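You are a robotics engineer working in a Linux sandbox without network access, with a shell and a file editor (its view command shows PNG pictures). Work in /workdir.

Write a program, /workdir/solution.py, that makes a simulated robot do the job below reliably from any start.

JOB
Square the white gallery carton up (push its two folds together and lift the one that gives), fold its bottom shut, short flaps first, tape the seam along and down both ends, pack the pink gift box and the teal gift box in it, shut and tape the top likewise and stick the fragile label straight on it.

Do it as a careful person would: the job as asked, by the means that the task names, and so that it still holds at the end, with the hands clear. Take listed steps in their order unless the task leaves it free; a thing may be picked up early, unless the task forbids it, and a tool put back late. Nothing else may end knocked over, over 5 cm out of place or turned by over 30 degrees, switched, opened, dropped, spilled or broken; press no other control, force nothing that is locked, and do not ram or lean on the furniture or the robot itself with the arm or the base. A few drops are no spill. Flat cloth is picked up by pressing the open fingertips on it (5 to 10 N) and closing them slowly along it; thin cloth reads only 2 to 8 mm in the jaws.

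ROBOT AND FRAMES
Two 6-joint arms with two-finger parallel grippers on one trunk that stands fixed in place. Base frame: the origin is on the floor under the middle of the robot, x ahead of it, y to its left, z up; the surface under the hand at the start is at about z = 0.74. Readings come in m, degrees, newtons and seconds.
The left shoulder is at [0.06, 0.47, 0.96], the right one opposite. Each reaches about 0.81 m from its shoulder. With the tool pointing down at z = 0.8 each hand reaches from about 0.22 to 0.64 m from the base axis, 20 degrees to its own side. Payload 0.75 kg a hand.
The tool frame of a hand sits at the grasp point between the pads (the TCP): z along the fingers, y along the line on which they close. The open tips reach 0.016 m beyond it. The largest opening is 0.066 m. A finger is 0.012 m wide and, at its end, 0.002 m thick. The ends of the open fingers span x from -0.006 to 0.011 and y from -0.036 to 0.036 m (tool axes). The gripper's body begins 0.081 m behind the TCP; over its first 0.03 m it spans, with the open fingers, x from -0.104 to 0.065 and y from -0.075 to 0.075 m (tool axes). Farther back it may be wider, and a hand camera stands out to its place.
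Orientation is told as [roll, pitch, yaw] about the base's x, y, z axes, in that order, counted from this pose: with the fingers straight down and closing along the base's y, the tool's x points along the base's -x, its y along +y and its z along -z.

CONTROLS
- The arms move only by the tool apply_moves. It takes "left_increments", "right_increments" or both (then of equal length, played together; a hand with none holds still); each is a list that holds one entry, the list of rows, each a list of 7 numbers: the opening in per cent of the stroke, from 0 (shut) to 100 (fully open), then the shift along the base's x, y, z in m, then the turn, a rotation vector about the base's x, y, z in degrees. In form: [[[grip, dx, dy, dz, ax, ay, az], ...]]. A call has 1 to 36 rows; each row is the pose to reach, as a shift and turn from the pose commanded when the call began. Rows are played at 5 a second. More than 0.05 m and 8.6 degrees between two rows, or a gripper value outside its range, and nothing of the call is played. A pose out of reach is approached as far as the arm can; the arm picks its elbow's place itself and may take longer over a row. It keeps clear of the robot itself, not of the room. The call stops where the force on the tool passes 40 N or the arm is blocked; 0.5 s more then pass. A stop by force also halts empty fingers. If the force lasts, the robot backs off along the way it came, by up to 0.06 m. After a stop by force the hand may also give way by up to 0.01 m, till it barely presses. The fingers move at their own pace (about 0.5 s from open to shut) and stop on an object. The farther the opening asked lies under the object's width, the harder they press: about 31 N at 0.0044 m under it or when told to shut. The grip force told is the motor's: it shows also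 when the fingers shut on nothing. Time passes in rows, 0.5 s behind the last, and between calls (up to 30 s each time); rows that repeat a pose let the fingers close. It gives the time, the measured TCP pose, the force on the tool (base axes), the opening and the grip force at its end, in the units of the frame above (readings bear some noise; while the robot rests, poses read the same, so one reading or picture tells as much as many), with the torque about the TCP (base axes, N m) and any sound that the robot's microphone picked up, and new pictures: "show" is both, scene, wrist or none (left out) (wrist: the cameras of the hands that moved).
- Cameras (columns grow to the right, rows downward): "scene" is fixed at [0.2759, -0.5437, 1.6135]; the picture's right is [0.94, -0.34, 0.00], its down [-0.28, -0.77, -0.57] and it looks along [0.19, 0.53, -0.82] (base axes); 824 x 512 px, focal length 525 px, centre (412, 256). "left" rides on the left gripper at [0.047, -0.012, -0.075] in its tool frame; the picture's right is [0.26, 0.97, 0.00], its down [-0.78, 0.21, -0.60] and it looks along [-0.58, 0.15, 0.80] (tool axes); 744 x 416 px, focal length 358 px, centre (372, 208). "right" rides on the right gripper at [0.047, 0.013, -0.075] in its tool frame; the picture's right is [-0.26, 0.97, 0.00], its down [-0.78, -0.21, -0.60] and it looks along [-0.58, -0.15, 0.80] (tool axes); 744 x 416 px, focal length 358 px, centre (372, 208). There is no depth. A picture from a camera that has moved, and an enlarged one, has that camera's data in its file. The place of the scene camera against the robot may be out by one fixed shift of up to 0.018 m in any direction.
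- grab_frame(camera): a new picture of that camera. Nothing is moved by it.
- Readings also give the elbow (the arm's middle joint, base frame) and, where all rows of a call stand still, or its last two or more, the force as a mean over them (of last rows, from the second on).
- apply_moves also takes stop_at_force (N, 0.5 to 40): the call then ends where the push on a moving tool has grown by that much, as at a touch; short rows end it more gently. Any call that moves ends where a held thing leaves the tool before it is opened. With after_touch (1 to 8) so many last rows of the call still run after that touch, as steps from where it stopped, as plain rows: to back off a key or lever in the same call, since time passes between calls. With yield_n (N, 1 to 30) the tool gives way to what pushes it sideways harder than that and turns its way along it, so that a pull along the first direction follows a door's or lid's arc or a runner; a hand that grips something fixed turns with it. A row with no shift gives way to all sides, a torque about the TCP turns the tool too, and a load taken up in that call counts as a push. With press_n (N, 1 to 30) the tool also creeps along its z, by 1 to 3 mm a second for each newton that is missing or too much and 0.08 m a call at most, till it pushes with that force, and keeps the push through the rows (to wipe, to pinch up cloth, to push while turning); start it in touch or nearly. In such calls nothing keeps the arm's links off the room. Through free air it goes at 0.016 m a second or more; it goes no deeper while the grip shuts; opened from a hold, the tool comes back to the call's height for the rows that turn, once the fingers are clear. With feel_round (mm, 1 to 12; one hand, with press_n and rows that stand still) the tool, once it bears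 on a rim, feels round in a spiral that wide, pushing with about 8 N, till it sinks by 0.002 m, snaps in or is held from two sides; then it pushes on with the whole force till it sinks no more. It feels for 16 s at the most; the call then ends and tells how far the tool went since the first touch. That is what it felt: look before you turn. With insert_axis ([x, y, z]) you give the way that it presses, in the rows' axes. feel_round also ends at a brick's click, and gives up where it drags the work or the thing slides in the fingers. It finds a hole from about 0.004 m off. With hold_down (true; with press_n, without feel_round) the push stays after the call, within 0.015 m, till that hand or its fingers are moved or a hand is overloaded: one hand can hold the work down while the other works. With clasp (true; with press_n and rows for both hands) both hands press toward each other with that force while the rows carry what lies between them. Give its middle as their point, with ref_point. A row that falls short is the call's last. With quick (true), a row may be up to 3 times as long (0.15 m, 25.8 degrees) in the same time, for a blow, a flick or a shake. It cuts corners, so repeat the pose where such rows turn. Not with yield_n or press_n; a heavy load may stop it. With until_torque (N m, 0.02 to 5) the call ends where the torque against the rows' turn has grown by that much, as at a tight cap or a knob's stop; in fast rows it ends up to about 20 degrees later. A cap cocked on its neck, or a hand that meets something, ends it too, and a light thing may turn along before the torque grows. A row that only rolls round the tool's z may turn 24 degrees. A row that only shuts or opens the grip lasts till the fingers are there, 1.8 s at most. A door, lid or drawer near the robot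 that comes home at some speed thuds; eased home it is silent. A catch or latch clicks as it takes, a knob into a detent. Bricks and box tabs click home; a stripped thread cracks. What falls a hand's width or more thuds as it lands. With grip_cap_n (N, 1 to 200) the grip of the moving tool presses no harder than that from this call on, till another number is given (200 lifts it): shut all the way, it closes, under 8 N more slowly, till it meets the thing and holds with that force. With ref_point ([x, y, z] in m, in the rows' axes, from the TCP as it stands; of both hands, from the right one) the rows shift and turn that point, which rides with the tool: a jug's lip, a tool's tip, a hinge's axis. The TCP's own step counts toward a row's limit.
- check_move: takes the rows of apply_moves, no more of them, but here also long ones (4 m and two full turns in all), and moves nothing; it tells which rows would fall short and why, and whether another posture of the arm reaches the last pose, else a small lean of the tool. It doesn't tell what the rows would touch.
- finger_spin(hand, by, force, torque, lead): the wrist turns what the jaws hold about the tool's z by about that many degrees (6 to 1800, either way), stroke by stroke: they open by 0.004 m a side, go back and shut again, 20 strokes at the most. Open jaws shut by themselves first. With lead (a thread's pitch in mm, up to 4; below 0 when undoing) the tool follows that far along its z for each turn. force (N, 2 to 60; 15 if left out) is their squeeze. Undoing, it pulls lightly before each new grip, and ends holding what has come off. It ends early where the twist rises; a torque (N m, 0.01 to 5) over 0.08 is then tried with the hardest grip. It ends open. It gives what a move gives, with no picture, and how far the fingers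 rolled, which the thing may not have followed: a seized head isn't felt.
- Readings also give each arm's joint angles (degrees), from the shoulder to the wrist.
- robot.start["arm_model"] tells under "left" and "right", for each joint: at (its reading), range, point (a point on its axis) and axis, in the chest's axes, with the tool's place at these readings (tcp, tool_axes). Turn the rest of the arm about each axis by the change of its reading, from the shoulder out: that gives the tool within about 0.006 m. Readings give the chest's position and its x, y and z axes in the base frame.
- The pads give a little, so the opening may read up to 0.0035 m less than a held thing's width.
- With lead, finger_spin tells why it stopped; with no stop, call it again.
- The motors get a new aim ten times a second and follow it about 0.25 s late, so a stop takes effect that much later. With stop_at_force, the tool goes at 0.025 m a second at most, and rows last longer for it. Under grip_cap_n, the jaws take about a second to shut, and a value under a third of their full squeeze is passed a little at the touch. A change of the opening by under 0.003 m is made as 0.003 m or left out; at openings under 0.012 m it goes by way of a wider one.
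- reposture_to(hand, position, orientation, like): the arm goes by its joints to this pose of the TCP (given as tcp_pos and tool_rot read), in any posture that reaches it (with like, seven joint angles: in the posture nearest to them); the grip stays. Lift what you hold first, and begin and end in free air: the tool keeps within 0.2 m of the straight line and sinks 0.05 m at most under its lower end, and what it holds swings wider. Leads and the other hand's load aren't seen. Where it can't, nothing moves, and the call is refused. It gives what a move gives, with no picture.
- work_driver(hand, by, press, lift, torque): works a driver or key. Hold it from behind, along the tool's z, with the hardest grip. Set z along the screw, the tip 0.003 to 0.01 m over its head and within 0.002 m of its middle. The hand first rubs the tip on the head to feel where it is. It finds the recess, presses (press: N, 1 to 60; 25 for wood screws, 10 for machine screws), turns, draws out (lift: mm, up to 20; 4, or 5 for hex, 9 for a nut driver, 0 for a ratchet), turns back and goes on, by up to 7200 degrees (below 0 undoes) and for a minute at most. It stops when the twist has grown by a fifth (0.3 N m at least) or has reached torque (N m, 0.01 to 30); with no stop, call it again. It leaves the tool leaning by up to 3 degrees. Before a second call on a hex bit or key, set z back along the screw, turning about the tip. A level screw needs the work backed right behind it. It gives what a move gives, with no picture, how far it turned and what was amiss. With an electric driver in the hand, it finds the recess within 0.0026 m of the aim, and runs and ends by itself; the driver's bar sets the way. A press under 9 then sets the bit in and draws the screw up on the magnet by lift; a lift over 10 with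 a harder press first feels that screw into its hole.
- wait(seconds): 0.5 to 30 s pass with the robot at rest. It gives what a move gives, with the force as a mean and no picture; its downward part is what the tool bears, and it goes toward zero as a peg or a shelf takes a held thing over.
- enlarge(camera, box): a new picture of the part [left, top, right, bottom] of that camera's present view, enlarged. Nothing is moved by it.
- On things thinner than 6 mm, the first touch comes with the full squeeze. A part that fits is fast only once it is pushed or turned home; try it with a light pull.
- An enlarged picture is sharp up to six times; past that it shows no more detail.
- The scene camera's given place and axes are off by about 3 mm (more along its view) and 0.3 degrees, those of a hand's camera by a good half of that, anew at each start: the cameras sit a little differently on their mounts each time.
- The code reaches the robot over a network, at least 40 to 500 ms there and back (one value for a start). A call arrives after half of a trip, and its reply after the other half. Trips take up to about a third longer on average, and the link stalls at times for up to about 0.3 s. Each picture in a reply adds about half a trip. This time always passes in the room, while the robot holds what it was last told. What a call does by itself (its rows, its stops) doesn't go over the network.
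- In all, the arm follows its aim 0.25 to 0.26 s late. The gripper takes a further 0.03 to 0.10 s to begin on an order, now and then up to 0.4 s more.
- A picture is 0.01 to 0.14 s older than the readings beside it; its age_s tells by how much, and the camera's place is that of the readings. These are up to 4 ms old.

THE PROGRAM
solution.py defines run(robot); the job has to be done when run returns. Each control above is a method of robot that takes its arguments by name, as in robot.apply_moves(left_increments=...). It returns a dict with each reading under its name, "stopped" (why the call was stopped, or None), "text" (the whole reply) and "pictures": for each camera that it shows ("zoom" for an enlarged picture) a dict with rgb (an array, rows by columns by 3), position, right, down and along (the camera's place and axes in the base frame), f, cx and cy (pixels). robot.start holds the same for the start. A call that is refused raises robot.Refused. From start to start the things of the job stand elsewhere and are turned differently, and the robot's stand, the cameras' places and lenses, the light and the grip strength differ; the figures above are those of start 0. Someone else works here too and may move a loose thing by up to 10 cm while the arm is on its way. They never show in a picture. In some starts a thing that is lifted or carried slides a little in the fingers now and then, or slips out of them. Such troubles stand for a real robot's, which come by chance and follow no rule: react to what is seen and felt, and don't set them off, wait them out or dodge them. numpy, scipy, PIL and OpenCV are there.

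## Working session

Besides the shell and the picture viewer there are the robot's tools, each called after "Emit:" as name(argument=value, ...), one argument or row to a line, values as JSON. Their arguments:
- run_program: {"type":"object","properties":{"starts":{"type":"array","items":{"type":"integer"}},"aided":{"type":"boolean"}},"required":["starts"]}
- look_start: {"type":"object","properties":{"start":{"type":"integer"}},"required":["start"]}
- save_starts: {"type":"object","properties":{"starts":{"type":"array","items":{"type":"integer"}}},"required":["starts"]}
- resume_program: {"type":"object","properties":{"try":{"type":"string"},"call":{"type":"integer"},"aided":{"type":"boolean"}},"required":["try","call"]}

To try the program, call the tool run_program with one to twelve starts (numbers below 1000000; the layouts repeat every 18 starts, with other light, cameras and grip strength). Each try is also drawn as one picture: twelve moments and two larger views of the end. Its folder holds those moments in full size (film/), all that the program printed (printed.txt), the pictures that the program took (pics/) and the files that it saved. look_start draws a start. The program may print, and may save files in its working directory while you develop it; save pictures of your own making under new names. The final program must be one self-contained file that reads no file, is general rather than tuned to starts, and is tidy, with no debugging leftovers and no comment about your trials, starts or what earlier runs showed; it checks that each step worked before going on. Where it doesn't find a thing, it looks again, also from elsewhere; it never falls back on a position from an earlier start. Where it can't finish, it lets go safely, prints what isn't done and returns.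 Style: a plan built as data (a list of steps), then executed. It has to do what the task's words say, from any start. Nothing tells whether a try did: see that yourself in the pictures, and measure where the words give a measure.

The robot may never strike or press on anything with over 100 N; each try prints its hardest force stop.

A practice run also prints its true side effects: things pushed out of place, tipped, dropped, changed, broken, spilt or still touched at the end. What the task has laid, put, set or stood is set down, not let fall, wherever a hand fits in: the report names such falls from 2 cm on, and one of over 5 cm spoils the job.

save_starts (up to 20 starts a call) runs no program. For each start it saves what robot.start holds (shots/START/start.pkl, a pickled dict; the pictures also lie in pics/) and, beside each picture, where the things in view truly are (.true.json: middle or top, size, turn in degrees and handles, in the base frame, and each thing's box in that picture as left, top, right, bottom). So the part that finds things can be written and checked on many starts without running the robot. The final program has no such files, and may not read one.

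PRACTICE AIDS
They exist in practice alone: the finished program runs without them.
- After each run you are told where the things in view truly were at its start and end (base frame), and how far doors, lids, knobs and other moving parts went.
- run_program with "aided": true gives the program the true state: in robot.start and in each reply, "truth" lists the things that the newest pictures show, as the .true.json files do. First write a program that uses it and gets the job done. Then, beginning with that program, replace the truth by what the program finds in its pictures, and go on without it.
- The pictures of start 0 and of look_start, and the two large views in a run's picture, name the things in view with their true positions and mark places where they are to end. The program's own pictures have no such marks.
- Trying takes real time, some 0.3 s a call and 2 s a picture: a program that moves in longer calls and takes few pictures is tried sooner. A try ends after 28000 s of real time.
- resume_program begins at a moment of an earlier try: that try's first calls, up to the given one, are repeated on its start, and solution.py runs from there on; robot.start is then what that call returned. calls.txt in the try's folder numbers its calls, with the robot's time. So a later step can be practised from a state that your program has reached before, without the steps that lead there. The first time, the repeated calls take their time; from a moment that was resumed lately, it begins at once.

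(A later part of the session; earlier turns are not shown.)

```bash
cd /workdir && dev/sum 127 && cat src/n_tape.py
```

```text
#### 127_start111 0@1,52 1@52,62 2@62,82,115,134 3@135,154 4@155,171,193 5@197,221 6@222,357,485
  search 61 gun T[ 463 -438  769] yaw0.0 tilt0 d[-11  -8   0] dyaw-0.9
  STOP 186 stopped in row 32 (right hand): the held thing left the tool; the commanded pose is now the measured one
 256  carton [ 4 -5  0] roller [-120    7  -10] read [-125    7  -14] turn [ 0.3 -1.7 -0.7] eff [-0.2 -1.9  3.3] w 0.0218
 261  carton [ 4 -6  0] roller [-110    3   -1] read [-110    3    7] turn [ 0.3 -1.8  3.2] eff [ 6.2 -1.8 -0.9] w 0.0224
 263  carton [ 4 -6  0] roller [-110    2    9] read [-108    2   22] turn [ 0.3 -1.6  5.2] eff [ 4.8 -1.3  0.1] w 0.0228
 265  carton [ 4 -6  0] roller [-111    1   14] read [-108    2   27] turn [ 0.2 -1.3  5.3] eff [ 4.8 -0.5  1.5] w 0.0228
 267  carton [ 4 -6  0] roller [-111    2   27] read [-108    2   41] turn [ 0.3 -1.6  5.6] eff [ 4.5 -1.2  0.3] w 0.0228
 269  carton [ 4 -6  0] roller [-111    3   34] read [-108    2   46] turn [ 0.4 -2.   5.2] eff [ 4.3 -1.4  0.4] w 0.0228
 272  carton [ 4 -6  0] roller [-118    4   66] read [-117    3   70] turn [ 0.3 -1.8  2.9] eff [-0.5 -2.1 -1.2] w 0.0224
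 275  carton [ 4 -6  0] roller [-84   3  69] read [-90   3  70] turn [ 0.1 -0.8 -0.5] eff [-1.1  0.8  7.1] w 0.0218
   ... 52 more
 472  carton [ 0 -7 -1] roller [115  -2  -1] read [104   0  11] turn [-0.   0.2 -5. ] eff [-5.1  0.9  2.6] w 0.0231
 474  carton [ 0 -7 -1] roller [121  -1  -9] read [112   2   1] turn [-0.   0.1 -4.5] eff [ 0.1 -0.2  1.9] w 0.0231
 476  carton [ 0 -7 -1] roller [128  -4   0] read [111  -1   4] turn [ 0.  -0.2 -4.8] eff [-0.1  0.3  1.7] w 0.0228
finished 1096.4
#### 127_start114 0@1,60 1@60,60 2@60,84,118,137 3@138,154 4@155,170,193 5@197,217 6@218,352
  STOP 186 stopped in row 32 (left hand): the held thing left the tool; the commanded pose is now the measured one
  see 222 gun 1v b1.00 s0.26 T[ 503 -453  769] yaw10.0 tilt0 d[  7 -35   0] dyaw-0.3
 271  carton [ 2 -1  0] roller [-123    3  -23] read [-122    5  -17] turn [-0.   0.2  1.8] eff [-0.2 -0.6  2.6] w 0.0217
 275  carton [ 2 -1  0] roller [-112   -2    2] read [-110   -1    9] turn [-0.   0.2  2.5] eff [5.7 1.3 1.4] w 0.022
 277  carton [ 2 -1  0] roller [-112    1   17] read [-109    1   27] turn [ 0.  -0.2  3.5] eff [ 5.5 -0.   0.9] w 0.022
 279  carton [ 2 -1  0] roller [-112    2   33] read [-109    2   45] turn [ 0.1 -0.5  3.8] eff [ 5.5 -0.3  0.7] w 0.022
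 282  carton [ 2 -1  0] roller [-123    2   72] read [-113    3   78] turn [ 0.  -0.   3.6] eff [-0.2 -2.4 -2.6] w 0.022
 285  carton [ 2 -1  0] roller [-96  -3  79] read [-85   1  77] turn [-0.1  0.5  3.4] eff [-1.8  1.1  4.6] w 0.022
 289  carton [ 2 -1  0] roller [-73   1  66] read [-77   3  67] turn [-0.   0.1 -0.8] eff [-1.8 -1.5  2.3] w 0.022
 293  carton [ 2 -1  0] roller [-82  -2  63] read [-85  -1  63] turn [ 0.  -0.1 -0.6] eff [-0.9 -1.5 -2.9] w 0.022
   ... 17 more
 339  carton [ 0 -1  0] roller [114   6   7] read [110   2  12] turn [ 0.1 -0.7 -2.6] eff [-6.5 -1.2  0.4] w 0.022
 341  carton [ 0 -1  0] roller [115   8  -3] read [111   3   0] turn [ 0.2 -1.  -2.4] eff [ 0.2 -1.6  0.8] w 0.022
 343  carton [ 0 -1  0] roller [119   8   1] read [112   4   0] turn [ 0.2 -0.9 -2.2] eff [-0.9 -1.8  0.9] w 0.022
finished 782.4
#### 127_start117 0@1,58 1@58,58 2@58,86,108,146,167 3@168,185 4@186,203,226 5@230,254 6@255,381
  STOP 219 stopped in row 32 (left hand): the held thing left the tool; the commanded pose is now the measured one
 286  carton [-3 -1  0] roller [-124    7   -4] read [-122    6  -10] turn [ 0.1 -0.6 -1.6] eff [-0.6 -2.3  2.2] w 0.0217
 291  carton [-3 -1  0] roller [-118    1    6] read [-111    1    8] turn [ 0.1 -0.3  1.1] eff [6.9 0.5 1. ] w 0.022
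 293  carton [-3 -1  0] roller [-118    3   20] read [-110    1   26] turn [ 0.2 -0.9  2.3] eff [6.5 0.5 1.3] w 0.022
 295  carton [-3 -1  0] roller [-118    1   25] read [-110    1   30] turn [ 0.1 -0.3  2.1] eff [6.1 0.  1. ] w 0.022
 297  carton [-3 -1  0] roller [-117    3   38] read [-110    2   42] turn [ 0.1 -0.6  1.8] eff [ 6.  -0.1  1.6] w 0.022
 299  carton [-3 -1  0] roller [-117    3   43] read [-109    2   47] turn [ 0.1 -0.6  1.7] eff [ 5.8 -0.1  1.8] w 0.022
 302  carton [-3 -1  0] roller [-121    5   75] read [-115    4   75] turn [ 0.1 -0.8  0.6] eff [ 0.1 -1.6 -0.3] w 0.0217
 305  carton [-3 -1  0] roller [-90   5  74] read [-87   4  73] turn [ 0.2 -0.9 -0.6] eff [-1.3 -0.6  4.4] w 0.0217
 309  carton [-3 -1  0] roller [-82   4  65] read [-78   6  64] turn [ 0.  -0.1  0. ] eff [-2.5 -4.1  1.5] w 0.0217
   ... 22 more
 368  carton [-5 -1  0] roller [109   5   4] read [110   2   6] turn [ 0.1 -0.8 -1.5] eff [-6.4 -1.4  0.1] w 0.022
 370  carton [-5 -1  0] roller [111   6  -8] read [112   3  -5] turn [ 0.2 -1.  -2.1] eff [ 0.1 -2.1  0.6] w 0.022
 372  carton [-5 -2  0] roller [114   4  -3] read [113   2  -3] turn [ 0.1 -0.6 -1.8] eff [-1.1 -1.2  1. ] w 0.022
finished 741.2


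# ------------------------------------------------------------------- taping

GUN_GRIP = vec(-0.042, -0.017, 0)
GUN_TAIL, GUN_NOSE = vec(-0.136, -0.017, 0), vec(0.155, -0.017, 0)    # held by its tail, the gun swings freely
GUN_SLANTS = [(lean, pitch) for lean in (0, 7, -7) for pitch in (35, 44, 27, 19, 10)]    # of the hand that takes it
GUN_SUNK = Frame(GUN_GRIP, aimed(0, 54, 180))    # lifted, the gun sinks till its handle meets the hand
GUN_PLAY = 0.005, 0.001, 0.005, 1, 5, 3    # how far it may shift and turn in the fingers
GUN_TWISTED = 0.0243    # the opening of the fingers
TRAILING = 18    # with this lean the roller follows the hand like a caster
GUN_PARKED = -0.54    # no farther left than this, it is clear of the carton's way
OVER_END, OVER_TOP = LENGTH / 2 + CARD + ROLLER_RADIUS, LID + ROLLER_RADIUS    # the roller's axis, in touch


class Taping(Folding):
    """Runs a strip up the far end wall, along the seam and down the near end wall."""

    def __init__(self, robot):
        super().__init__(robot)
        self.gun_home = None
        self.strips = {'bottom': 0, 'top': 0}    # each further strip is pressed on harder

    def take_gun(self):
        def taking_the_gun(lean, pitch):
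            grip = self.things['gun'].frame @ Frame(GUN_GRIP, rx(lean) @ aimed(0, pitch, 180))
            return [backed(grip, 0.07), grip, grip + Z * 0.06, grip + Z * 0.15]

        if 'gun' not in self.things:
            return
        way = Way('right', taking_the_gun, GUN_SLANTS, STROKE)
        try:
            option, = self.close_in('gun', way)
        except NoPosture:
            self.right_gun()
            option, = self.close_in('gun', way)
        path = taking_the_gun(*option)
        self.gun_home = self.gun_home or self.things['gun'].frame
        self.go('right', path[1], 0.015)
        self.settle('right')
        self.take('right', 'gun', (0.016, 0.025), 16)
        self.go('right', path[2:], 0.012)
        self.go('right', 0.0, hold=2, options={'grip_cap_n': FULL_GRIP})
        self.hold('right', 'gun', self.held['right'].thing, GUN_SUNK)

    def right_gun(self):
        """Takes a gun that lies badly by the end of its handle, lets it hang from there, and lays it down anew."""
        def raising(gun, roll, low, high):
            """The hand, while it raises the lying gun onto its nose and off the table."""
            nose, axis = gun(GUN_NOSE) * vec(1, 1, 0) + Z * TABLE_TOP, np.cross(Z, gun.R[:, 0])
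            arc = [Frame(nose + spin(axis * 84 * t) @ (gun(GUN_TAIL) - nose),
                         aimed(heading(gun.R[:, 1]) - 90, low + (high - low) * t, roll)) for t in np.linspace(0, 1, 8)]
            return [backed(arc[0], 0.07), *arc, arc[-1] + Z * 0.03]

        def place(turn):
            return Frame(vec(0.46, GUN_PARKED, self.things['gun'].frame.p[2]), rz(turn))

        def righting_the_gun(turn, roll, low, high, way):
            gun = self.things['gun'].frame
            up, down = raising(gun, roll, low, high), raising(place(turn), roll, 0, 45)
            start, spot = heading(gun.R[:, 1]) - 90, vec(0.42, GUN_PARKED, down[-1].p[2])
            turning = [Frame(spot, aimed(yaw, 0, roll))
                       for yaw in start + np.linspace(0, (turn - start) % 360 - way, 7)]
            return up + turning + down[::-1]

        option, = self.close_in('gun', Way('right', righting_the_gun, list(itertools.product(
            (0, 25), (0, 180), (0, 20, -20, 40, -40), (0, 25, -25, 50, -50), (0, 360))), STROKE))
        path, goal = righting_the_gun(*option), place(option[0])
        self.go('right', path[1], 0.015)
        self.settle('right')
        self.take('right', 'gun', (0.014, 0.025), 16)
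        self.go('right', path[2:-2], 0.012)
        self.go('right', path[-2] + Z * 0.002, 0.008, hold=2)
        self.release('right', STROKE, goal)
        self.go('right', path[-1])

    def see_gun(self):
        _, gun, grip = self.held['right']
        self.hold('right', 'gun', gun, grip + Y * (GUN_GRIP[1] - grip.p[1]))
        return self.see_held('right', GUN_PLAY, ('scene', 'left'), (0, -10, 10, -20))

    def lay_gun(self, place):
        """The nose touches down first, and the handle turns level in the fingers."""
        def laying_the_gun(lean, pitch):
            grip = place @ Frame(self.held['right'].grip.p * vec(1, 1, 0), rx(lean) @ aimed(0, pitch, 180))
            return [grip + Z * 0.15, grip + Z * 0.06, grip + Z * 0.002, backed(grip, 0.07)]

        path = laying_the_gun(*self.approach('right', laying_the_gun, GUN_SLANTS, None, ('table',)))
        self.go('right', path[1:3], 0.008, hold=2, options={'grip_cap_n': 16})
        self.release('right', STROKE, place)
        self.go('right', path[3])

    def gun_is_home(self):
        return self.see('gun').frame.near(self.gun_home, 0.025, 12)

    def return_gun(self):
        self.take_gun()
        self.lay_gun(self.gun_home)

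    def is_taped(self):
        """Each short piece of the strip has to show in some view; the tape's gloss can hide it from one."""
        if not self.strips[self.end]:
            return False
        frame = self.see('carton').level()
        pieces = ([frame @ Frame(vec(x, 0, LID)) for x in np.linspace(-0.094, 0.094, 12)]
                  + [frame @ Frame(vec(way * (LENGTH / 2 + CARD), 0, z), ry(90 * way))
                     for way in (-1, 1) for z in (0.008, 0.025, 0.041)])
        points = np.array([piece(grid((-0.003, 0.003), (-0.015, 0.015), 0.006)) for piece in pieces])
        taped = np.zeros(len(pieces), bool)
        for camera, way in (('scene', 0), ('right', -1), ('left', 1)):
            if camera == 'scene':
                self.clear_view(points.reshape(-1, 3))
                view = self.picture(camera, 'carton', points.reshape(-1, 3))
            else:
                view = self.look(camera, 'carton', frame(0.08 * way, 0, 0.04), 0.24, frame.R @ unit(Z + X * way), 20)
                self.rest(camera)
            facing = np.array([unit(view.frame.p - piece.p) @ piece.R[:, 2] > 0.35 for piece in pieces])
            shown = view.shows(points.reshape(-1, 3)).reshape(points.shape[:2])
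            taped |= facing & ((shown * view.likeness('tape', view.project(points))).mean(1) > 0.7)
            if taped[:12].sum() < 4:
                self.least_fold(LONG)
                break
        return taped.all()

    def tape(self):
        def hold(roll, pitch, height=0.0):
            frame = self.things['carton'].frame
            return placed(frame(0.066, 0, LID + height), frame.R @ aimed(180, pitch, roll), TIP)

        def holding_the_flaps(*option):
            return [hold(*option, height) for height in (0.075, 0.03, 0)]

        self.take_gun()
        where, = self.close_in('carton', Way('left', holding_the_flaps, [
            (roll, pitch) for pitch in (45, 55) for roll in (0, 180)], STROKE))
        self.go('left', [hold(*where, 0.04), hold(*where, 0.015)], 0.005)
        self.press('left', hold(*where), -Z * 14)
        if abs(self.things['carton'].frame.local(self.pose('left')(TIP))[2] - LID) > 0.008:
            raise Trouble('the long flaps are not held down')
        self.expect_flaps({side: 90 for side in LONG})
        self.glance('carton', 'left')
        self.strips[self.end] += 1
        for leg in (self.tape_far_wall, self.tape_seam, self.tape_near_wall):
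            try:
                leg(min(1.4, 0.8 + 0.2 * self.strips[self.end]))
            except Slipped:
                raise
            except Trouble:
                with contextlib.suppress(Trouble):
                    self.come_off(0.015, OVER_TOP + 0.015)
                raise
        self.lift_off('left', 0.06)
        self.rest('left')
        home = self.gun_home
        self.lay_gun(home + Y * min(0, GUN_PARKED - home.p[1]) if self.end == 'bottom' else home)

    def nose(self, x, z, lean, twist=0, force=Z * 0):
        """The hand that has the gun's roller at this place of the carton, pushing with this force.
        The gun leans toward the near end; under load it twists in the fingers."""
        frame, grip = self.things['carton'].level(), self.held['right'].grip
        gun = placed(vec(x, 0, z), ry(lean) @ np.column_stack([-Z, -X, Y]), GUN_ROLLER)
        hand = frame @ gun @ grip.turned(rz(-twist), grip.p)
        return self.pressing('right', hand, frame.R @ force, grip.local(GUN_ROLLER)) if force.any() else hand

    def roller(self, twist=0):
        """Where the roller is, in the carton's frame."""
        grip = self.held['right'].grip
        in_hand = grip.turned(rz(-twist), grip.p).local(GUN_ROLLER)
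        return self.things['carton'].level().local(self.pose('right')(in_hand))

    def roll(self, *frames):
        """Moves the gun in short pieces; the fingers are forced open if it catches."""
        for frame in frames:
            self.go('right', frame, 0.004, turn=3)
            if self.width('right') > GUN_TWISTED:
                raise Trouble('the gun has caught on the carton')

    def roll_to(self, x, z, lean, twist, force):
        """Rolls to a place under load, and makes up what the arm misses it by along the face."""
        aim = place = vec(x, 0, z)
        for _ in range(3):
            self.roll(self.nose(aim[0], aim[2], lean, twist, force))
            miss = (place - self.roller(twist)) * np.abs(np.cross(unit(force), Y))
            if np.abs(miss).max() < 0.004:
                return
            aim = aim + np.clip(0.8 * miss, -0.01, 0.01)

    def hover(self, *place):
        """Brings the roller exactly to a place in the air."""
        self.see_gun()
        self.roll(self.nose(*place))
        self.settle('right')

    def come_off(self, outward, height):
        """Takes the roller from where it truly is out from a wall, and up to this height."""
        (x, _, z), pose, frame = self.roller(), self.pose('right'), self.things['carton'].level()
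        outward *= np.sign(x) * (abs(x) > LENGTH / 2 and z < OVER_TOP)
        self.go('right', [pose + frame.R @ vec(outward, 0, up) for up in (0.004, max(0.01, height - z))], 0.006)

    def steepest(self, path, leans):
        """The first of these leans at which the right hand follows the path with ease."""
        ranking = self.choose('right', path, [(lean,) for lean in leans], None, ('carton', 'left'), free_start=False)
        return max((lean for score, (lean,), _ in ranking if score > min(0.4, 0.9 * ranking[0][0])), key=abs)

    def tape_far_wall(self, push):
        def starting_the_strip(lean):
            return [self.nose(-OVER_END - 0.025, 0.025, lean), self.nose(-OVER_END - 0.006, -0.002, lean),
                    self.nose(-OVER_END, 0.05, lean, 3), self.nose(-0.1, OVER_TOP, 0), self.nose(0, OVER_TOP, TRAILING)]

        lean = self.steepest(starting_the_strip, range(-58, -36, 3))
        self.approach('right', starting_the_strip, [(lean,)], None, ('carton', 'left'))
        if not self.see_gun():
            raise Trouble('the gun was not seen in the hand')
        self.hover(-OVER_END - 0.006, 0, lean)
        for z in (0.002, 0.023, 0.04):
            self.roll_to(-OVER_END, z, lean, 2.5, X * 7 * push)
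        self.come_off(0.004, OVER_TOP + 0.008)
        self.roll(self.nose(-OVER_END, OVER_TOP + 0.014, -25), self.nose(-0.095, OVER_TOP + 0.016, TRAILING))

    def tape_seam(self, push):
        """Halfway, the tape holds the flaps, and the left hand makes way."""
        def along(*xs):
            self.roll(*[self.nose(x, top, TRAILING, 0, force) for x in xs])

        self.hover(-0.086, OVER_TOP + 0.006, TRAILING)
        self.roll(self.nose(-0.086, OVER_TOP - 0.008, TRAILING))
        top, force = np.clip(self.roller()[2], OVER_TOP - 0.008, OVER_TOP + 0.004), -Z * 10 * push
        self.roll_to(-0.092, top, TRAILING, 0.5, force)
        if self.roller()[2] < top - 0.008:
            raise Trouble('the gun has run off the carton')
        along(-0.07, -0.038, -0.005)
        self.go('left', [self.pose('left') + self.things['carton'].level().R @ vec(x, 0, z)
                         for x, z in ((0, 0.005), (0.02, 0.025))], 0.01)
        self.rest('left')
        along(0.03, 0.065)
        self.roll_to(0.095, top, TRAILING, 0.5, force)
        self.roll(self.nose(0.098, top + 0.01, 35))

    def steady_carton(self, lean):
        """The left hand presses on the carton beside the tape, clear of the gun's way down the near wall.
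        Its fingers stand on edge; their thin ends would dig into the card."""
        frame = self.things['carton'].level()

        def steadying_the_carton(x, y, yaw, pitch, roll):
            steady = placed(frame(x, y, LID), frame.R @ aimed(yaw, pitch, roll), TIP)
            return [steady + Z * 0.03, steady]

        way = [self.nose(OVER_END, z, angle) for z, angle in ((0.05, lean), (0, lean), (0, 35))]
        rows = self.arms['right'].follow([self.aim('right')] + way, self.goal['right'])
        with self.keeping_clear([self.own_boxes('right', q) for q in rows]):
            _, steady = steadying_the_carton(*self.approach('left', steadying_the_carton, list(itertools.product(
                (0.05, 0.025, 0), (-0.045, -0.052), (130, 120, 140), (50, 60), (180, 0))), 0.0))
        self.go('left', steady + Z * 0.008, 0.01)
        self.press('left', steady, -Z * 14)

    def tape_near_wall(self, push):
        """The roller sets in as high as it holds without climbing the corner.
        At the end the gun tips back onto its blade."""
        def ending_the_strip(lean):
            return [self.nose(OVER_END + 0.008, z, lean) for z in (OVER_TOP + 0.008, 0)]

        lean, force = self.steepest(ending_the_strip, range(75, 50, -3)), -X * 8 * push
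        self.roll(self.nose(0.105, OVER_TOP + 0.008, lean), self.nose(OVER_END + 0.008, OVER_TOP, lean))
        self.steady_carton(lean)
        self.hover(OVER_END + 0.006, 0.05, lean)
        for top in (0.044, 0.037, 0.03, 0.023):
            self.roll(self.nose(OVER_END + 0.006, top, lean), self.nose(OVER_END - 0.003, top, lean),
                      self.nose(OVER_END, top, lean, -1.5, force))
            if self.roller(-1.5)[0] > OVER_END - 0.011:
                break
            self.roll(self.nose(OVER_END - 0.015, OVER_TOP, lean), self.nose(OVER_END + 0.008, OVER_TOP, lean))
        for z in (top - 0.018, top - 0.038):
            self.roll_to(OVER_END, z, lean, -2, force)
        self.roll(*[self.nose(OVER_END, z, angle, 0, -X * 2) for angle in (lean, 35)])
        self.go('right', [self.nose(OVER_END + 0.03, z, 30), self.nose(OVER_END + 0.03, 0.12, 20)], 0.01)
```

```bash
cd /workdir && cat src/p_job.py && cat dev/plan.py && ls dev && ls | head -50
```

```text
# ------------------------------------------------------------------ the job

FAULTS = Trouble, LookupError, ValueError    # after any of these, the hands are cleared and the step is taken up again


class Job(Packing):
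    """Works through the steps, and clears up after those that go wrong."""

    def __init__(self, robot):
        super().__init__(robot)
        self.calibrated = False
        self.things['clutter'] = Thing(Frame(Z * TABLE_TOP), CLUTTER_SHAPE)

    def is_calibrated(self):
        return self.calibrated

    def get_bearings(self):
        self.overview = self.view('scene', self.robot.start['pictures']['scene'])
        self.find_flat_carton()
        self.calibrated = self.calibrate()

    def all_found(self):
        return 'clutter' not in self.things

    def find_things(self):
        wanted = {name: Gift(Frame(Z * TABLE_TOP), name.split()[0]) for name in GIFTS}
        wanted['gun'] = Gun(Frame(Z * 0)).on_table()
        wanted['feeder'] = Thing(Frame(Z * 0), FEEDER_SHAPE, 'grey').on_table()
        for name, thing in wanted.items():
            if name not in self.things:
                self.search(name, thing)
        del self.things['clutter']

    def recover(self, trouble=None):
        """Gets the hands clear and sets down what they hold, except the label while there is hope for it."""
        had_gun = 'gun' not in self.things and self.all_found()
        for h in HANDS:
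            if h in self.held and isinstance(trouble, Slipped):
                self.release(h, self.opening[h])
            elif h in self.held and self.held[h].name == 'carton':
                self.go(h, self.aim(h) - Z * (self.carried(h).boxes().lowest() - TABLE_TOP), 0.008)
                self.release(h, 0.03)
        for h in HANDS[::-1]:
            self.withdraw(h)
        for h, held in list(self.held.items()):
            if held.name == 'gun':
                self.lay_gun(held.thing.frame)
            elif held.name != 'label' or trouble is None:
                self.put_down(h, held.thing.frame)
            self.rest(h)
        if had_gun:
            self.see('gun')

    def achieve(self, step):
        """Checks, acts and checks again, till the step's aim is met or its attempts are used up."""
        for attempt in range(step.attempts + 1):
            try:
                if step.check(self, *step.arguments):
                    return True
                if attempt < step.attempts:
                    step.act(self, *step.arguments)
                    for h in HANDS:
                        self.withdraw(h)
            except FAULTS as trouble:
                print(f'{step.what}: {trouble}')
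                with contextlib.suppress(*FAULTS):
                    self.recover(trouble)
        return False


Step = namedtuple('Step', 'what check act arguments attempts', defaults=((), 4))


def shutting(end):
    return [Step(f'stand the carton with its {end} up', Job.stands, Job.stand, (end, FOLDING_PLACE), 6),
            Step(f'fold the short flaps of the {end}', Job.short_flaps_shut, Job.fold_short_flaps, (), 6),
            Step(f'fold the long flaps of the {end}', Job.long_flaps_folded, Job.fold_long_flaps),
            Step(f'tape the {end}', Job.is_taped, Job.tape)]


PLAN = [Step('find the carton and calibrate on it', Job.is_calibrated, Job.get_bearings),
        Step('find the other things', Job.all_found, Job.find_things),
        Step('square the carton up', Job.is_square, Job.square_up, (), 10),
        *shutting('bottom'),
        Step('turn the carton over', Job.stands, Job.stand, ('top', FILLING_PLACE), 8),
        *[Step(f'pack the {name}', Job.is_packed, Job.pack, (name,), 12) for name in GIFTS],
        *shutting('top'),
        Step('put the gun back', Job.gun_is_home, Job.return_gun),
        Step('lay the label on', Job.is_labelled, Job.lay_label),
        Step('press the label down', Job.label_is_fast, Job.dab_label)]


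def run(robot):
    job = Job(robot)
    for i, step in enumerate(PLAN):
        if not job.achieve(step):
            with contextlib.suppress(*FAULTS):
                job.recover()
            print('Not done: ' + '; '.join(later.what for later in PLAN[i:]))
            return
    print('The carton is packed, taped and labelled.')
def experiment(g):
    g.troubles=0
    for i,step in enumerate(PLAN):
        if i<getattr(g,'step',0): continue
        if i>=globals().get('UNTIL',99): break
        g.step=i
        def check(g,*a,step=step):
            g.save(); print(f"== {i} {step.what} @{g.n} t{g.reading['time']:.1f}"); return getattr(g,step.check.__name__)(*a)
        if not g.achieve(step._replace(check=check,act=getattr(Dev,step.act.__name__))): print('FAILED'); return
        g.step=i+1
    print('finished',g.reading['time'])
cal1.py
cal2.py
cal3.py
dev3.py
devrig.py
dry.py
drytape.py
ed.py
evalc.py
evalg.py
final
grid.py
kin.py
last
layouts.pkl
lib.py
log
mc.py
mk
mklay.py
mont.py
old
ov.py
ovl.py
plan.py
resume.txt
rig.py
see
sum
t.py
t2.py
t3.py
tr.py
x1.py
x2.py
x3.py
x4.py
x5.py
x6.py
x7.py
__pycache__
dev
pics
runs
shots
solution.py
src
src_098
src_106
src_112
src_117
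src_126
start0
```

```bash
cd /workdir && ls runs | tail -16 && sed -n 215,330p runs/126_start117/calls.txt | cut -c1-220; cat runs/126_start117/printed.txt; ls runs/126_start117 runs/126_start117/pics | head -120
```

```text
123_start28
124_start28
125_start28
126_start108
126_start109
126_start110
126_start111
126_start112
126_start113
126_start114
126_start115
126_start116
126_start117
127_start111
127_start114
127_start117
215 441.6 s apply_moves
216 443.0 s apply_moves
217 447.3 s apply_moves
218 453.0 s apply_moves
219 454.5 s apply_moves
220 454.7 s enlarge
221 459.2 s apply_moves
222 460.4 s wait
223 460.6 s enlarge
224 460.8 s grab_frame
225 466.6 s enlarge
226 470.8 s apply_moves
227 473.4 s apply_moves
228 474.8 s apply_moves
229 480.4 s apply_moves
230 481.3 s apply_moves
231 481.5 s enlarge
232 481.7 s grab_frame
233 481.9 s grab_frame
234 483.3 s apply_moves
235 484.2 s apply_moves
236 485.1 s apply_moves
237 486.3 s apply_moves
238 487.4 s apply_moves
239 488.3 s apply_moves
240 489.2 s apply_moves
241 493.9 s apply_moves
242 500.6 s wait
243 504.3 s apply_moves
244 509.4 s apply_moves
245 512.1 s apply_moves
246 513.5 s apply_moves
247 513.7 s enlarge
248 522.0 s apply_moves
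249 522.9 s apply_moves
250 523.0 s enlarge
251 523.3 s grab_frame
252 524.4 s apply_moves
253 526.0 s apply_moves
254 526.9 s apply_moves
255 527.8 s apply_moves
256 531.6 s apply_moves
257 535.0 s apply_moves
258 536.3 s apply_moves
259 540.6 s apply_moves
260 541.5 s apply_moves
261 541.6 s enlarge
262 541.9 s grab_frame
263 543.2 s apply_moves
264 544.1 s apply_moves
265 545.2 s apply_moves
266 546.1 s apply_moves
267 549.2 s apply_moves
268 552.4 s apply_moves
269 552.6 s enlarge
270 552.8 s grab_frame
271 559.7 s apply_moves
272 559.9 s enlarge
273 560.1 s grab_frame
274 560.5 s enlarge
275 560.7 s grab_frame
276 563.2 s apply_moves
277 564.2 s apply_moves
278 565.1 s apply_moves
279 565.9 s apply_moves
280 567.8 s apply_moves
281 569.7 s apply_moves
282 571.4 s apply_moves
283 573.6 s apply_moves
284 574.9 s apply_moves
285 575.8 s reposture_to
286 576.9 s apply_moves
287 577.8 s reposture_to
288 582.1 s apply_moves
289 583.0 s reposture_to
290 584.2 s apply_moves
291 585.1 s reposture_to
292 586.5 s apply_moves
293 587.4 s reposture_to
294 588.6 s apply_moves
295 591.2 s apply_moves
296 592.2 s reposture_to
297 593.3 s apply_moves
298 594.2 s reposture_to
299 595.4 s apply_moves
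300 596.3 s reposture_to
301 597.5 s apply_moves
302 598.3 s reposture_to
303 601.6 s apply_moves
304 601.7 s enlarge
305 603.8 s enlarge
306 604.1 s enlarge
307 607.4 s reposture_to
308 608.3 s apply_moves
309 613.8 s apply_moves
310 618.9 s apply_moves
311 620.6 s apply_moves
312 622.2 s apply_moves
313 627.7 s apply_moves
314 629.2 s apply_moves
315 629.3 s enlarge
tape the bottom: the move was stopped: stopped in row 3 (right hand): the force on the tool passed its limit at 40 N (the readings are from after the stop); the commanded pose is now the measured one
tape the bottom: the move was stopped: stopped in row 3 (right hand): the force on the tool passed its limit at 40 N (the readings are from after the stop); the commanded pose is now the measured one
tape the bottom: the move was stopped: stopped in row 3 (right hand): the force on the tool passed its limit at 40 N (the readings are from after the stop); the commanded pose is now the measured one
tape the bottom: the move was stopped: stopped in row 3 (right hand): the force on the tool passed its limit at 40 N (the readings are from after the stop); the commanded pose is now the measured one
Not done: tape the bottom; turn the carton over; pack the pink gift box; pack the teal gift box; stand the carton with its top up; fold the short flaps of the top; fold the long flaps of the top; tape the top; put the gun back; lay the label on; press the label down
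runs/126_start117:
calls.txt
film
film.png
pics
printed.txt
solution.py

runs/126_start117/pics:
000_left.json
000_left.png
000_right.json
000_right.png
000_scene.json
000_scene.png
004_scene.json
004_scene.png
005_zoom.json
005_zoom.png
010_left.json
010_left.png
017_left.json
017_left.png
023_left.json
023_left.png
027_left.json
027_left.png
031_left.json
031_left.png
035_left.json
035_left.png
040_right.json
040_right.png
047_right.json
047_right.png
053_right.json
053_right.png
060_right.json
060_right.png
066_right.json
066_right.png
072_right.json
072_right.png
078_zoom.json
078_zoom.png
079_zoom.json
079_zoom.png
080_zoom.json
080_zoom.png
082_zoom.json
082_zoom.png
083_zoom.json
083_zoom.png
085_zoom.json
085_zoom.png
095_zoom.json
095_zoom.png
096_left.json
096_left.png
097_right.json
097_right.png
113_zoom.json
113_zoom.png
120_zoom.json
120_zoom.png
121_left.json
121_left.png
122_right.json
122_right.png
136_zoom.json
136_zoom.png
143_zoom.json
143_zoom.png
144_right.json
144_right.png
145_left.json
145_left.png
175_zoom.json
175_zoom.png
179_zoom.json
179_zoom.png
180_left.json
180_left.png
181_right.json
181_right.png
196_zoom.json
196_zoom.png
197_zoom.json
197_zoom.png
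202_zoom.json
202_zoom.png
203_right.json
203_right.png
217_zoom.json
217_zoom.png
218_zoom.json
218_zoom.png
221_zoom.json
221_zoom.png
222_right.json
222_right.png
236_zoom.json
236_zoom.png
241_zoom.json
241_zoom.png
242_right.json
242_right.png
243_left.json
243_left.png
259_zoom.json
259_zoom.png
262_zoom.json
262_zoom.png
263_left.json
263_left.png
264_zoom.json
264_zoom.png
271_zoom.json
271_zoom.png
272_right.json
```

```bash
cd /workdir && cat src/d_rig.py src/f_mover.py
```

```text
# ------------------------------------------------------------------ motion

class Drive:
    """How far each joint's order has to lead it against sag and friction; learnt on the way."""

    def __init__(self):
        self.up, self.down = JOINT_FRICTION.copy(), -JOINT_FRICTION
        self.way = np.zeros(6)         # the way each joint last went, from -1 to 1
        self.learnt_at = np.full(6, 999.0)

    def order(self, q, way):
        return q - joint_sag(q) + (1 + way) / 2 * self.up + (1 - way) / 2 * self.down

    def learn(self, q, miss):
        miss = 0.6 * np.clip(miss, -1.5, 1.5) * (np.abs(self.way) > 0.8)
        elsewhere = np.abs(q - self.learnt_at).max() > 8
        self.up += miss * ((self.way > 0) | elsewhere)
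        self.down += miss * ((self.way < 0) | elsewhere)
        middle, half = (self.up + self.down) / 2, (self.up - self.down) / 2
        half = np.clip(half, 0.4 * JOINT_FRICTION, 1.8 * JOINT_FRICTION)
        self.up, self.down, self.learnt_at = middle + half, middle - half, q


class Rig:
    """Moves the hands to true poses."""

    def __init__(self, robot):
        self.robot, self.reading = robot, dict(robot.start)
        self.arms = {h: Arm(h) for h in HANDS}
        self.drives = {h: Drive() for h in HANDS}
        self.goal = {h: self.q(h) for h in HANDS}         # joint readings aimed at
        self.command = {h: self.read_pose(h) for h in HANDS}    # what the robot was last told
        self.adrift = set(HANDS)                          # hands whose command is known only roughly
        self.opening = {h: STROKE for h in HANDS}
        self.loads = {h: None for h in HANDS}             # boxes that ride on a tool, in its axes
        self.scene_errors = np.zeros(6)

    def call(self, name, **arguments):
        try:
            reply = getattr(self.robot, name)(**arguments)
        except self.robot.Refused as refusal:
            raise Trouble(f'{name} was refused: {refusal}')
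        self.reading.update(reply)
        return reply

    def read_pose(self, h):
        R = Rotation.from_euler('xyz', self.reading[h + '_tool_rot'], degrees=True).as_matrix()
        return Frame(self.reading[h + '_tcp_pos'], R @ DOWN)

    def q(self, h):
        """The joint readings, refined by the tool pose, which is told more finely."""
        coarse = np.delete(np.array(self.reading[h + '_joint angles'], float), 2)
        pose = self.read_pose(h)
        fine = self.arms[h].solve_nominal(pose.p, pose.R)
        return next((q for q in (fine, flipped(fine)) if np.abs(q - coarse).max() < 0.5), coarse)

    def pose(self, h):
        return self.arms[h].pose(self.q(h))

    def aim(self, h):
        return self.arms[h].pose(self.goal[h])

    def force(self, h):
        return np.array(self.reading[h + '_ft_force'], float)

    def pressing(self, h, frame, force, point=TIP):
        """The pose to aim at so that the hand, stopped at frame, pushes with this force."""
        arm = self.arms[h]
        q = min(arm.solve([frame])[:, 0], key=lambda q: np.abs(wrap(q - self.goal[h])).sum())
        if not np.isfinite(q).all():
            raise Trouble(f'the {h} hand cannot reach {frame.p.round(3)}')
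        return arm.pose(q + arm.give(q, point) @ force)

    def width(self, h):
        return self.reading[h + '_gripper_width']

    def view(self, camera, picture=None):
        picture = picture or self.call('grab_frame', camera=camera)['pictures'][camera]
        view = View(picture) if camera == 'scene' else View(picture, self.arms[camera], self.q(camera))
        view.frame = view.camera(self.scene_errors if camera == 'scene' else self.arms[camera].errors)
        return view

    def repose(self, h, q):
        """Goes to joint readings by an absolute order, after which the command is known exactly.
        Tells whether the robot took the order."""
        pose = self.arms[h].nominal(q - joint_sag(q))
        rpy = Rotation.from_matrix(pose.R @ DOWN).as_euler('xyz', degrees=True)
        try:
            self.call('reposture_to', hand=h, position=pose.p.tolist(), orientation=rpy.tolist(),
                      like=np.insert(q, 2, 0).tolist())
        except Trouble:
            return False
        self.command[h], self.goal[h], self.drives[h].way = pose, q, np.zeros(6)
        self.adrift.discard(h)
        return True

    def orders(self, tracks):
        """Rows of {hand: (ordered pose, opening, joint angles, way)}, each short enough to be played."""
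        last = {h: (self.command[h], self.opening[h], self.goal[h], self.drives[h].way) for h in tracks}
        rows = []
        for i in range(len(next(iter(tracks.values()))[0])):
            row = {}
            for h, (joints, openings) in tracks.items():
                step, way = joints[i] - last[h][2], last[h][3]
                way = way + (np.sign(step) - way) * (1 - np.exp(-(step / 0.03) ** 2))
                row[h] = self.arms[h].nominal(self.drives[h].order(joints[i], way)), openings[i], joints[i], way
            n = 1 + int(max(max(np.linalg.norm(row[h][0].p - last[h][0].p) / 0.049,
                                angle_between(row[h][0].R, last[h][0].R) / 8.4) for h in row))
            rows += [{h: (last[h][0].toward(row[h][0], k / n), *row[h][1:]) for h in row} for k in range(1, n + 1)]
            last = row
        return rows

    def play(self, tracks, hold=0, **options):
        """Plays {hand: (rows of joint angles, openings)}, then stands for hold rows."""
        rows = self.orders(tracks)
        rows += rows[-1:] * hold
        while rows:
            part = rows[:-(-len(rows) // -(-len(rows) // 36))]
            increments = {h + '_increments': [[[float(np.clip(100 * row[h][1] / STROKE, 0, 100)),
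                                                *(row[h][0].p - self.command[h].p).tolist(),
                                                *rotvec(row[h][0].R @ self.command[h].R.T).tolist()] for row in part]]
                          for h in tracks}
            reply = self.call('apply_moves', **increments, **options)
            stopped = reply['stopped']
            self.adrift |= {h for h in HANDS if stopped or f'{h} hand out of reach' in reply['text']}
            if not stopped:
                for h in tracks:
                    self.command[h], self.opening[h], self.goal[h], self.drives[h].way = part[-1][h]
                rows = rows[len(part):]
                continue
            found = re.search(r'row (\d+)', stopped)
            played = int(np.clip(int(found.group(1)), 1, len(part))) if found else 1
            for h in tracks:
                self.opening[h], self.goal[h], self.drives[h].way = part[played - 1][h][1], self.q(h), np.zeros(6)
                self.command[h] = self.arms[h].nominal(self.goal[h] - joint_sag(self.goal[h]))
            if 'left the tool' not in stopped:
                raise Trouble(f'the move was stopped: {stopped}')
            for h in tracks:
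                if self.loads[h] is not None and self.call('wait', seconds=1.5)[h + '_gripper_width'] < 0.015:
                    raise Slipped(stopped)
            rows = rows[played:]    # nothing is lost: a flap has slipped free, or the load has only shifted
            if rows:
                rows = self.orders({h: ([row[h][2] for row in rows], [row[h][1] for row in rows]) for h in tracks})

    def move(self, step=0.03, turn=5.5, hold=0, options=None, **paths):
        """Moves one hand or both along straight pieces. A waypoint is a Frame,
        an opening, or both as a pair; the hands reach their n-th waypoints together."""
        paths = {h: w if isinstance(w, list) else [w] for h, w in paths.items()}
        now = {h: (self.aim(h), self.opening[h]) for h in paths}
        frames, openings = {h: [now[h][0]] for h in paths}, {h: [] for h in paths}
        for i in range(max(map(len, paths.values()))):
            then = {}
            for h, path in paths.items():
                w = path[min(i, len(path) - 1)]
                then[h] = w if isinstance(w, tuple) else (w, now[h][1]) if isinstance(w, Frame) else (now[h][0], w)
            n = max(1, *(int(np.ceil(max(np.linalg.norm(then[h][0].p - now[h][0].p) / step,
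                                         angle_between(now[h][0].R, then[h][0].R) / turn) - 1e-6)) for h in paths))
            for h in paths:
                for t in np.arange(1, n + 1) / n:
                    frames[h].append(now[h][0].toward(then[h][0], t))
                    openings[h].append(now[h][1] + (then[h][1] - now[h][1]) * t)
            now = then
        tracks = {h: (self.arms[h].follow(frames[h], self.goal[h])[1:], openings[h]) for h in paths}
        self.play(tracks, hold, **(options or {}))

    def sweep(self, h, corners, opening=None):
        """Follows straight pieces in joint space. Rows cannot take the wrist through its straight posture."""
        arm, rows, q = self.arms[h], [], self.goal[h]
        for corner in corners:
            line = q + (corner - q) * np.linspace(0, 1, 41)[:, None]
            _, _, p, R = arm.chain(line)
            cost = np.max([np.linalg.norm(np.diff(p, axis=0), axis=1) / 0.034,
                           np.linalg.norm(rotvec(R[1:] @ R[:-1].transpose(0, 2, 1)), axis=1) / 6.0,
                           np.abs(np.diff(line, axis=0)).max(1) / 8.0], axis=0) + 1e-9
            total = np.r_[0, np.cumsum(cost)]
            n = int(np.ceil(total[-1]))
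            rows += [q + (corner - q) * np.interp(total[-1] * (k + 1) / n, total, np.linspace(0, 1, 41))
                     for k in range(n)]
            q = corner
        opening = self.opening[h] if opening is None else opening
        for straight, run in itertools.groupby(range(len(rows)), lambda i: abs(rows[i][4]) < 8):
            run = list(run)
            if not (straight and self.repose(h, rows[min(run[-1] + 1, len(rows) - 1)])):
                self.play({h: ([rows[i] for i in run], [opening] * len(run))})

    def settle(self, *hands, within=0.001, tries=3):
        """Removes what is left of the tracking error, in free air."""
        for _ in range(tries):
            tracks = {}
            for h in hands:
                q, goal = self.q(h), self.goal[h]
                if np.abs(self.aim(h)(TIP) - self.pose(h)(TIP)).max() > within:
                    self.drives[h].learn(q, goal - q)
                    tracks[h] = [goal], [self.opening[h]]
                    self.goal[h] = np.where(np.abs(goal - q) > JOINT_PLAY, q, goal)
            if not tracks:
                return
            self.play(tracks)

class Mover(Rig):
    """Finds postures and ways for the hands among the things on the table."""

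    def __init__(self, robot):
        super().__init__(robot)
        self.things = {}    # what stands on the table, by name

    def tool(self, h, opening=None, skip=0):
        hand = hand_boxes(self.opening[h] if opening is None else opening, skip)
        return hand if self.loads[h] is None else Boxes.join([hand, self.loads[h]])

    def surroundings(self, h, ignore=()):
        parts = [TRUNK] + [thing.boxes() for name, thing in self.things.items() if name not in ignore]
        if 'table' not in ignore:
            parts.append(TABLE)
        if other(h) not in ignore:
            parts.append(arm_boxes(self.arms[other(h)], self.goal[other(h)], self.tool(other(h))))
        return Boxes.join(parts)

    @contextlib.contextmanager
    def keeping_clear(self, parts):
        """Plans made meanwhile also avoid these boxes."""
        self.things['reserved'] = Thing(Frame(Z * 0), Boxes.join(parts))
        try:
            yield
        finally:
            del self.things['reserved']

    def rate(self, h, frames, tool, around):
        """The better wrist posture for a path, as (score, joints); a score under 0 rules it out."""
        best = -np.inf, None
        for q in self.arms[h].solve(frames):
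            if not leeway(q).min() > 1:
                continue
            swing = np.abs(np.diff(q[:, 3], prepend=q[0, 3]))[np.abs(q[:, 4]) < 20].max(initial=0)
            ease = min(leeway(q).min() / 12, (np.abs(q[[0, -1], 4]).min() - 8) / 15, (q[:, 2].min() - 22) / 22,
                       (45 - swing) / 30)
            if ease < 0:
                continue
            score = min(1, ease, arm_boxes(self.arms[h], q, tool).gaps(around, 0.02).min() / 0.015)
            score *= 1 - np.abs(q[0] - self.goal[h]).sum() / 4000
            if score > best[0]:
                best = score, q
        return best

    def choose(self, h, path, options, opening=None, ignore=(), skip=2, free_start=True):
        """Ranks the options as (score, option, joints). Each path(*option) has to begin in free air;
        later on, the ignored things and the fingers' first skip slices don't count."""
        tool, around = self.tool(h, opening, skip), self.surroundings(h, ignore)
        whole, everything = self.tool(h, opening), self.surroundings(h) if free_start else around
        rated = []
        for i, option in enumerate(options):
            score, q = self.rate(h, path(*option), tool, around)
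            if score > 0 and arm_boxes(self.arms[h], q[:1], whole).gaps(everything, 0.01)[0] > 0.001:
                rated.append((score * (1 - 0.15 * i / len(options)), option, q))
        if not rated:
            raise NoPosture(f'the {h} hand has no posture for {path.__name__.replace("_", " ")}')
        return sorted(rated, key=lambda r: -r[0])

    def travel(self, h, q, opening=None):
        """Goes to these joint readings round whatever is in the way."""
        if h in self.adrift:
            self.repose(h, self.q(h))
        if opening is not None and opening < self.opening[h]:
            self.move(**{h: opening})
        tool, around = self.tool(h, opening), self.surroundings(h)
        if np.abs(q - self.goal[h]).max() > 0.01:
            route = find_route(self.goal[h], q, lambda rows: arm_boxes(self.arms[h], rows, tool).gaps(around, 0.02))
            self.sweep(h, route, opening)
        if h in self.adrift or np.abs(self.q(h) - q).max() > 10:
            self.repose(h, q)
        if opening is not None and opening != self.opening[h]:
            self.move(**{h: opening})

    def approach(self, h, path, options, opening=None, ignore=(), skip=2):
        """Goes to the beginning of the best path, and gives its option."""
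        _, option, q = self.choose(h, path, options, opening, ignore, skip)[0]
        self.travel(h, q[0], opening)
        return option

    def room(self, name, frames, thing=None):
        """The least gap between the thing at these frames and the other things."""
        others = [one.boxes() for other_name, one in self.things.items() if other_name not in (name, 'clutter')]
        p, R = np.array([f.p for f in frames]), np.array([f.R for f in frames])
        return (thing or self.things[name]).own_shape().carried(p, R).gaps(Boxes.join([TRUNK] + others)).min()
```

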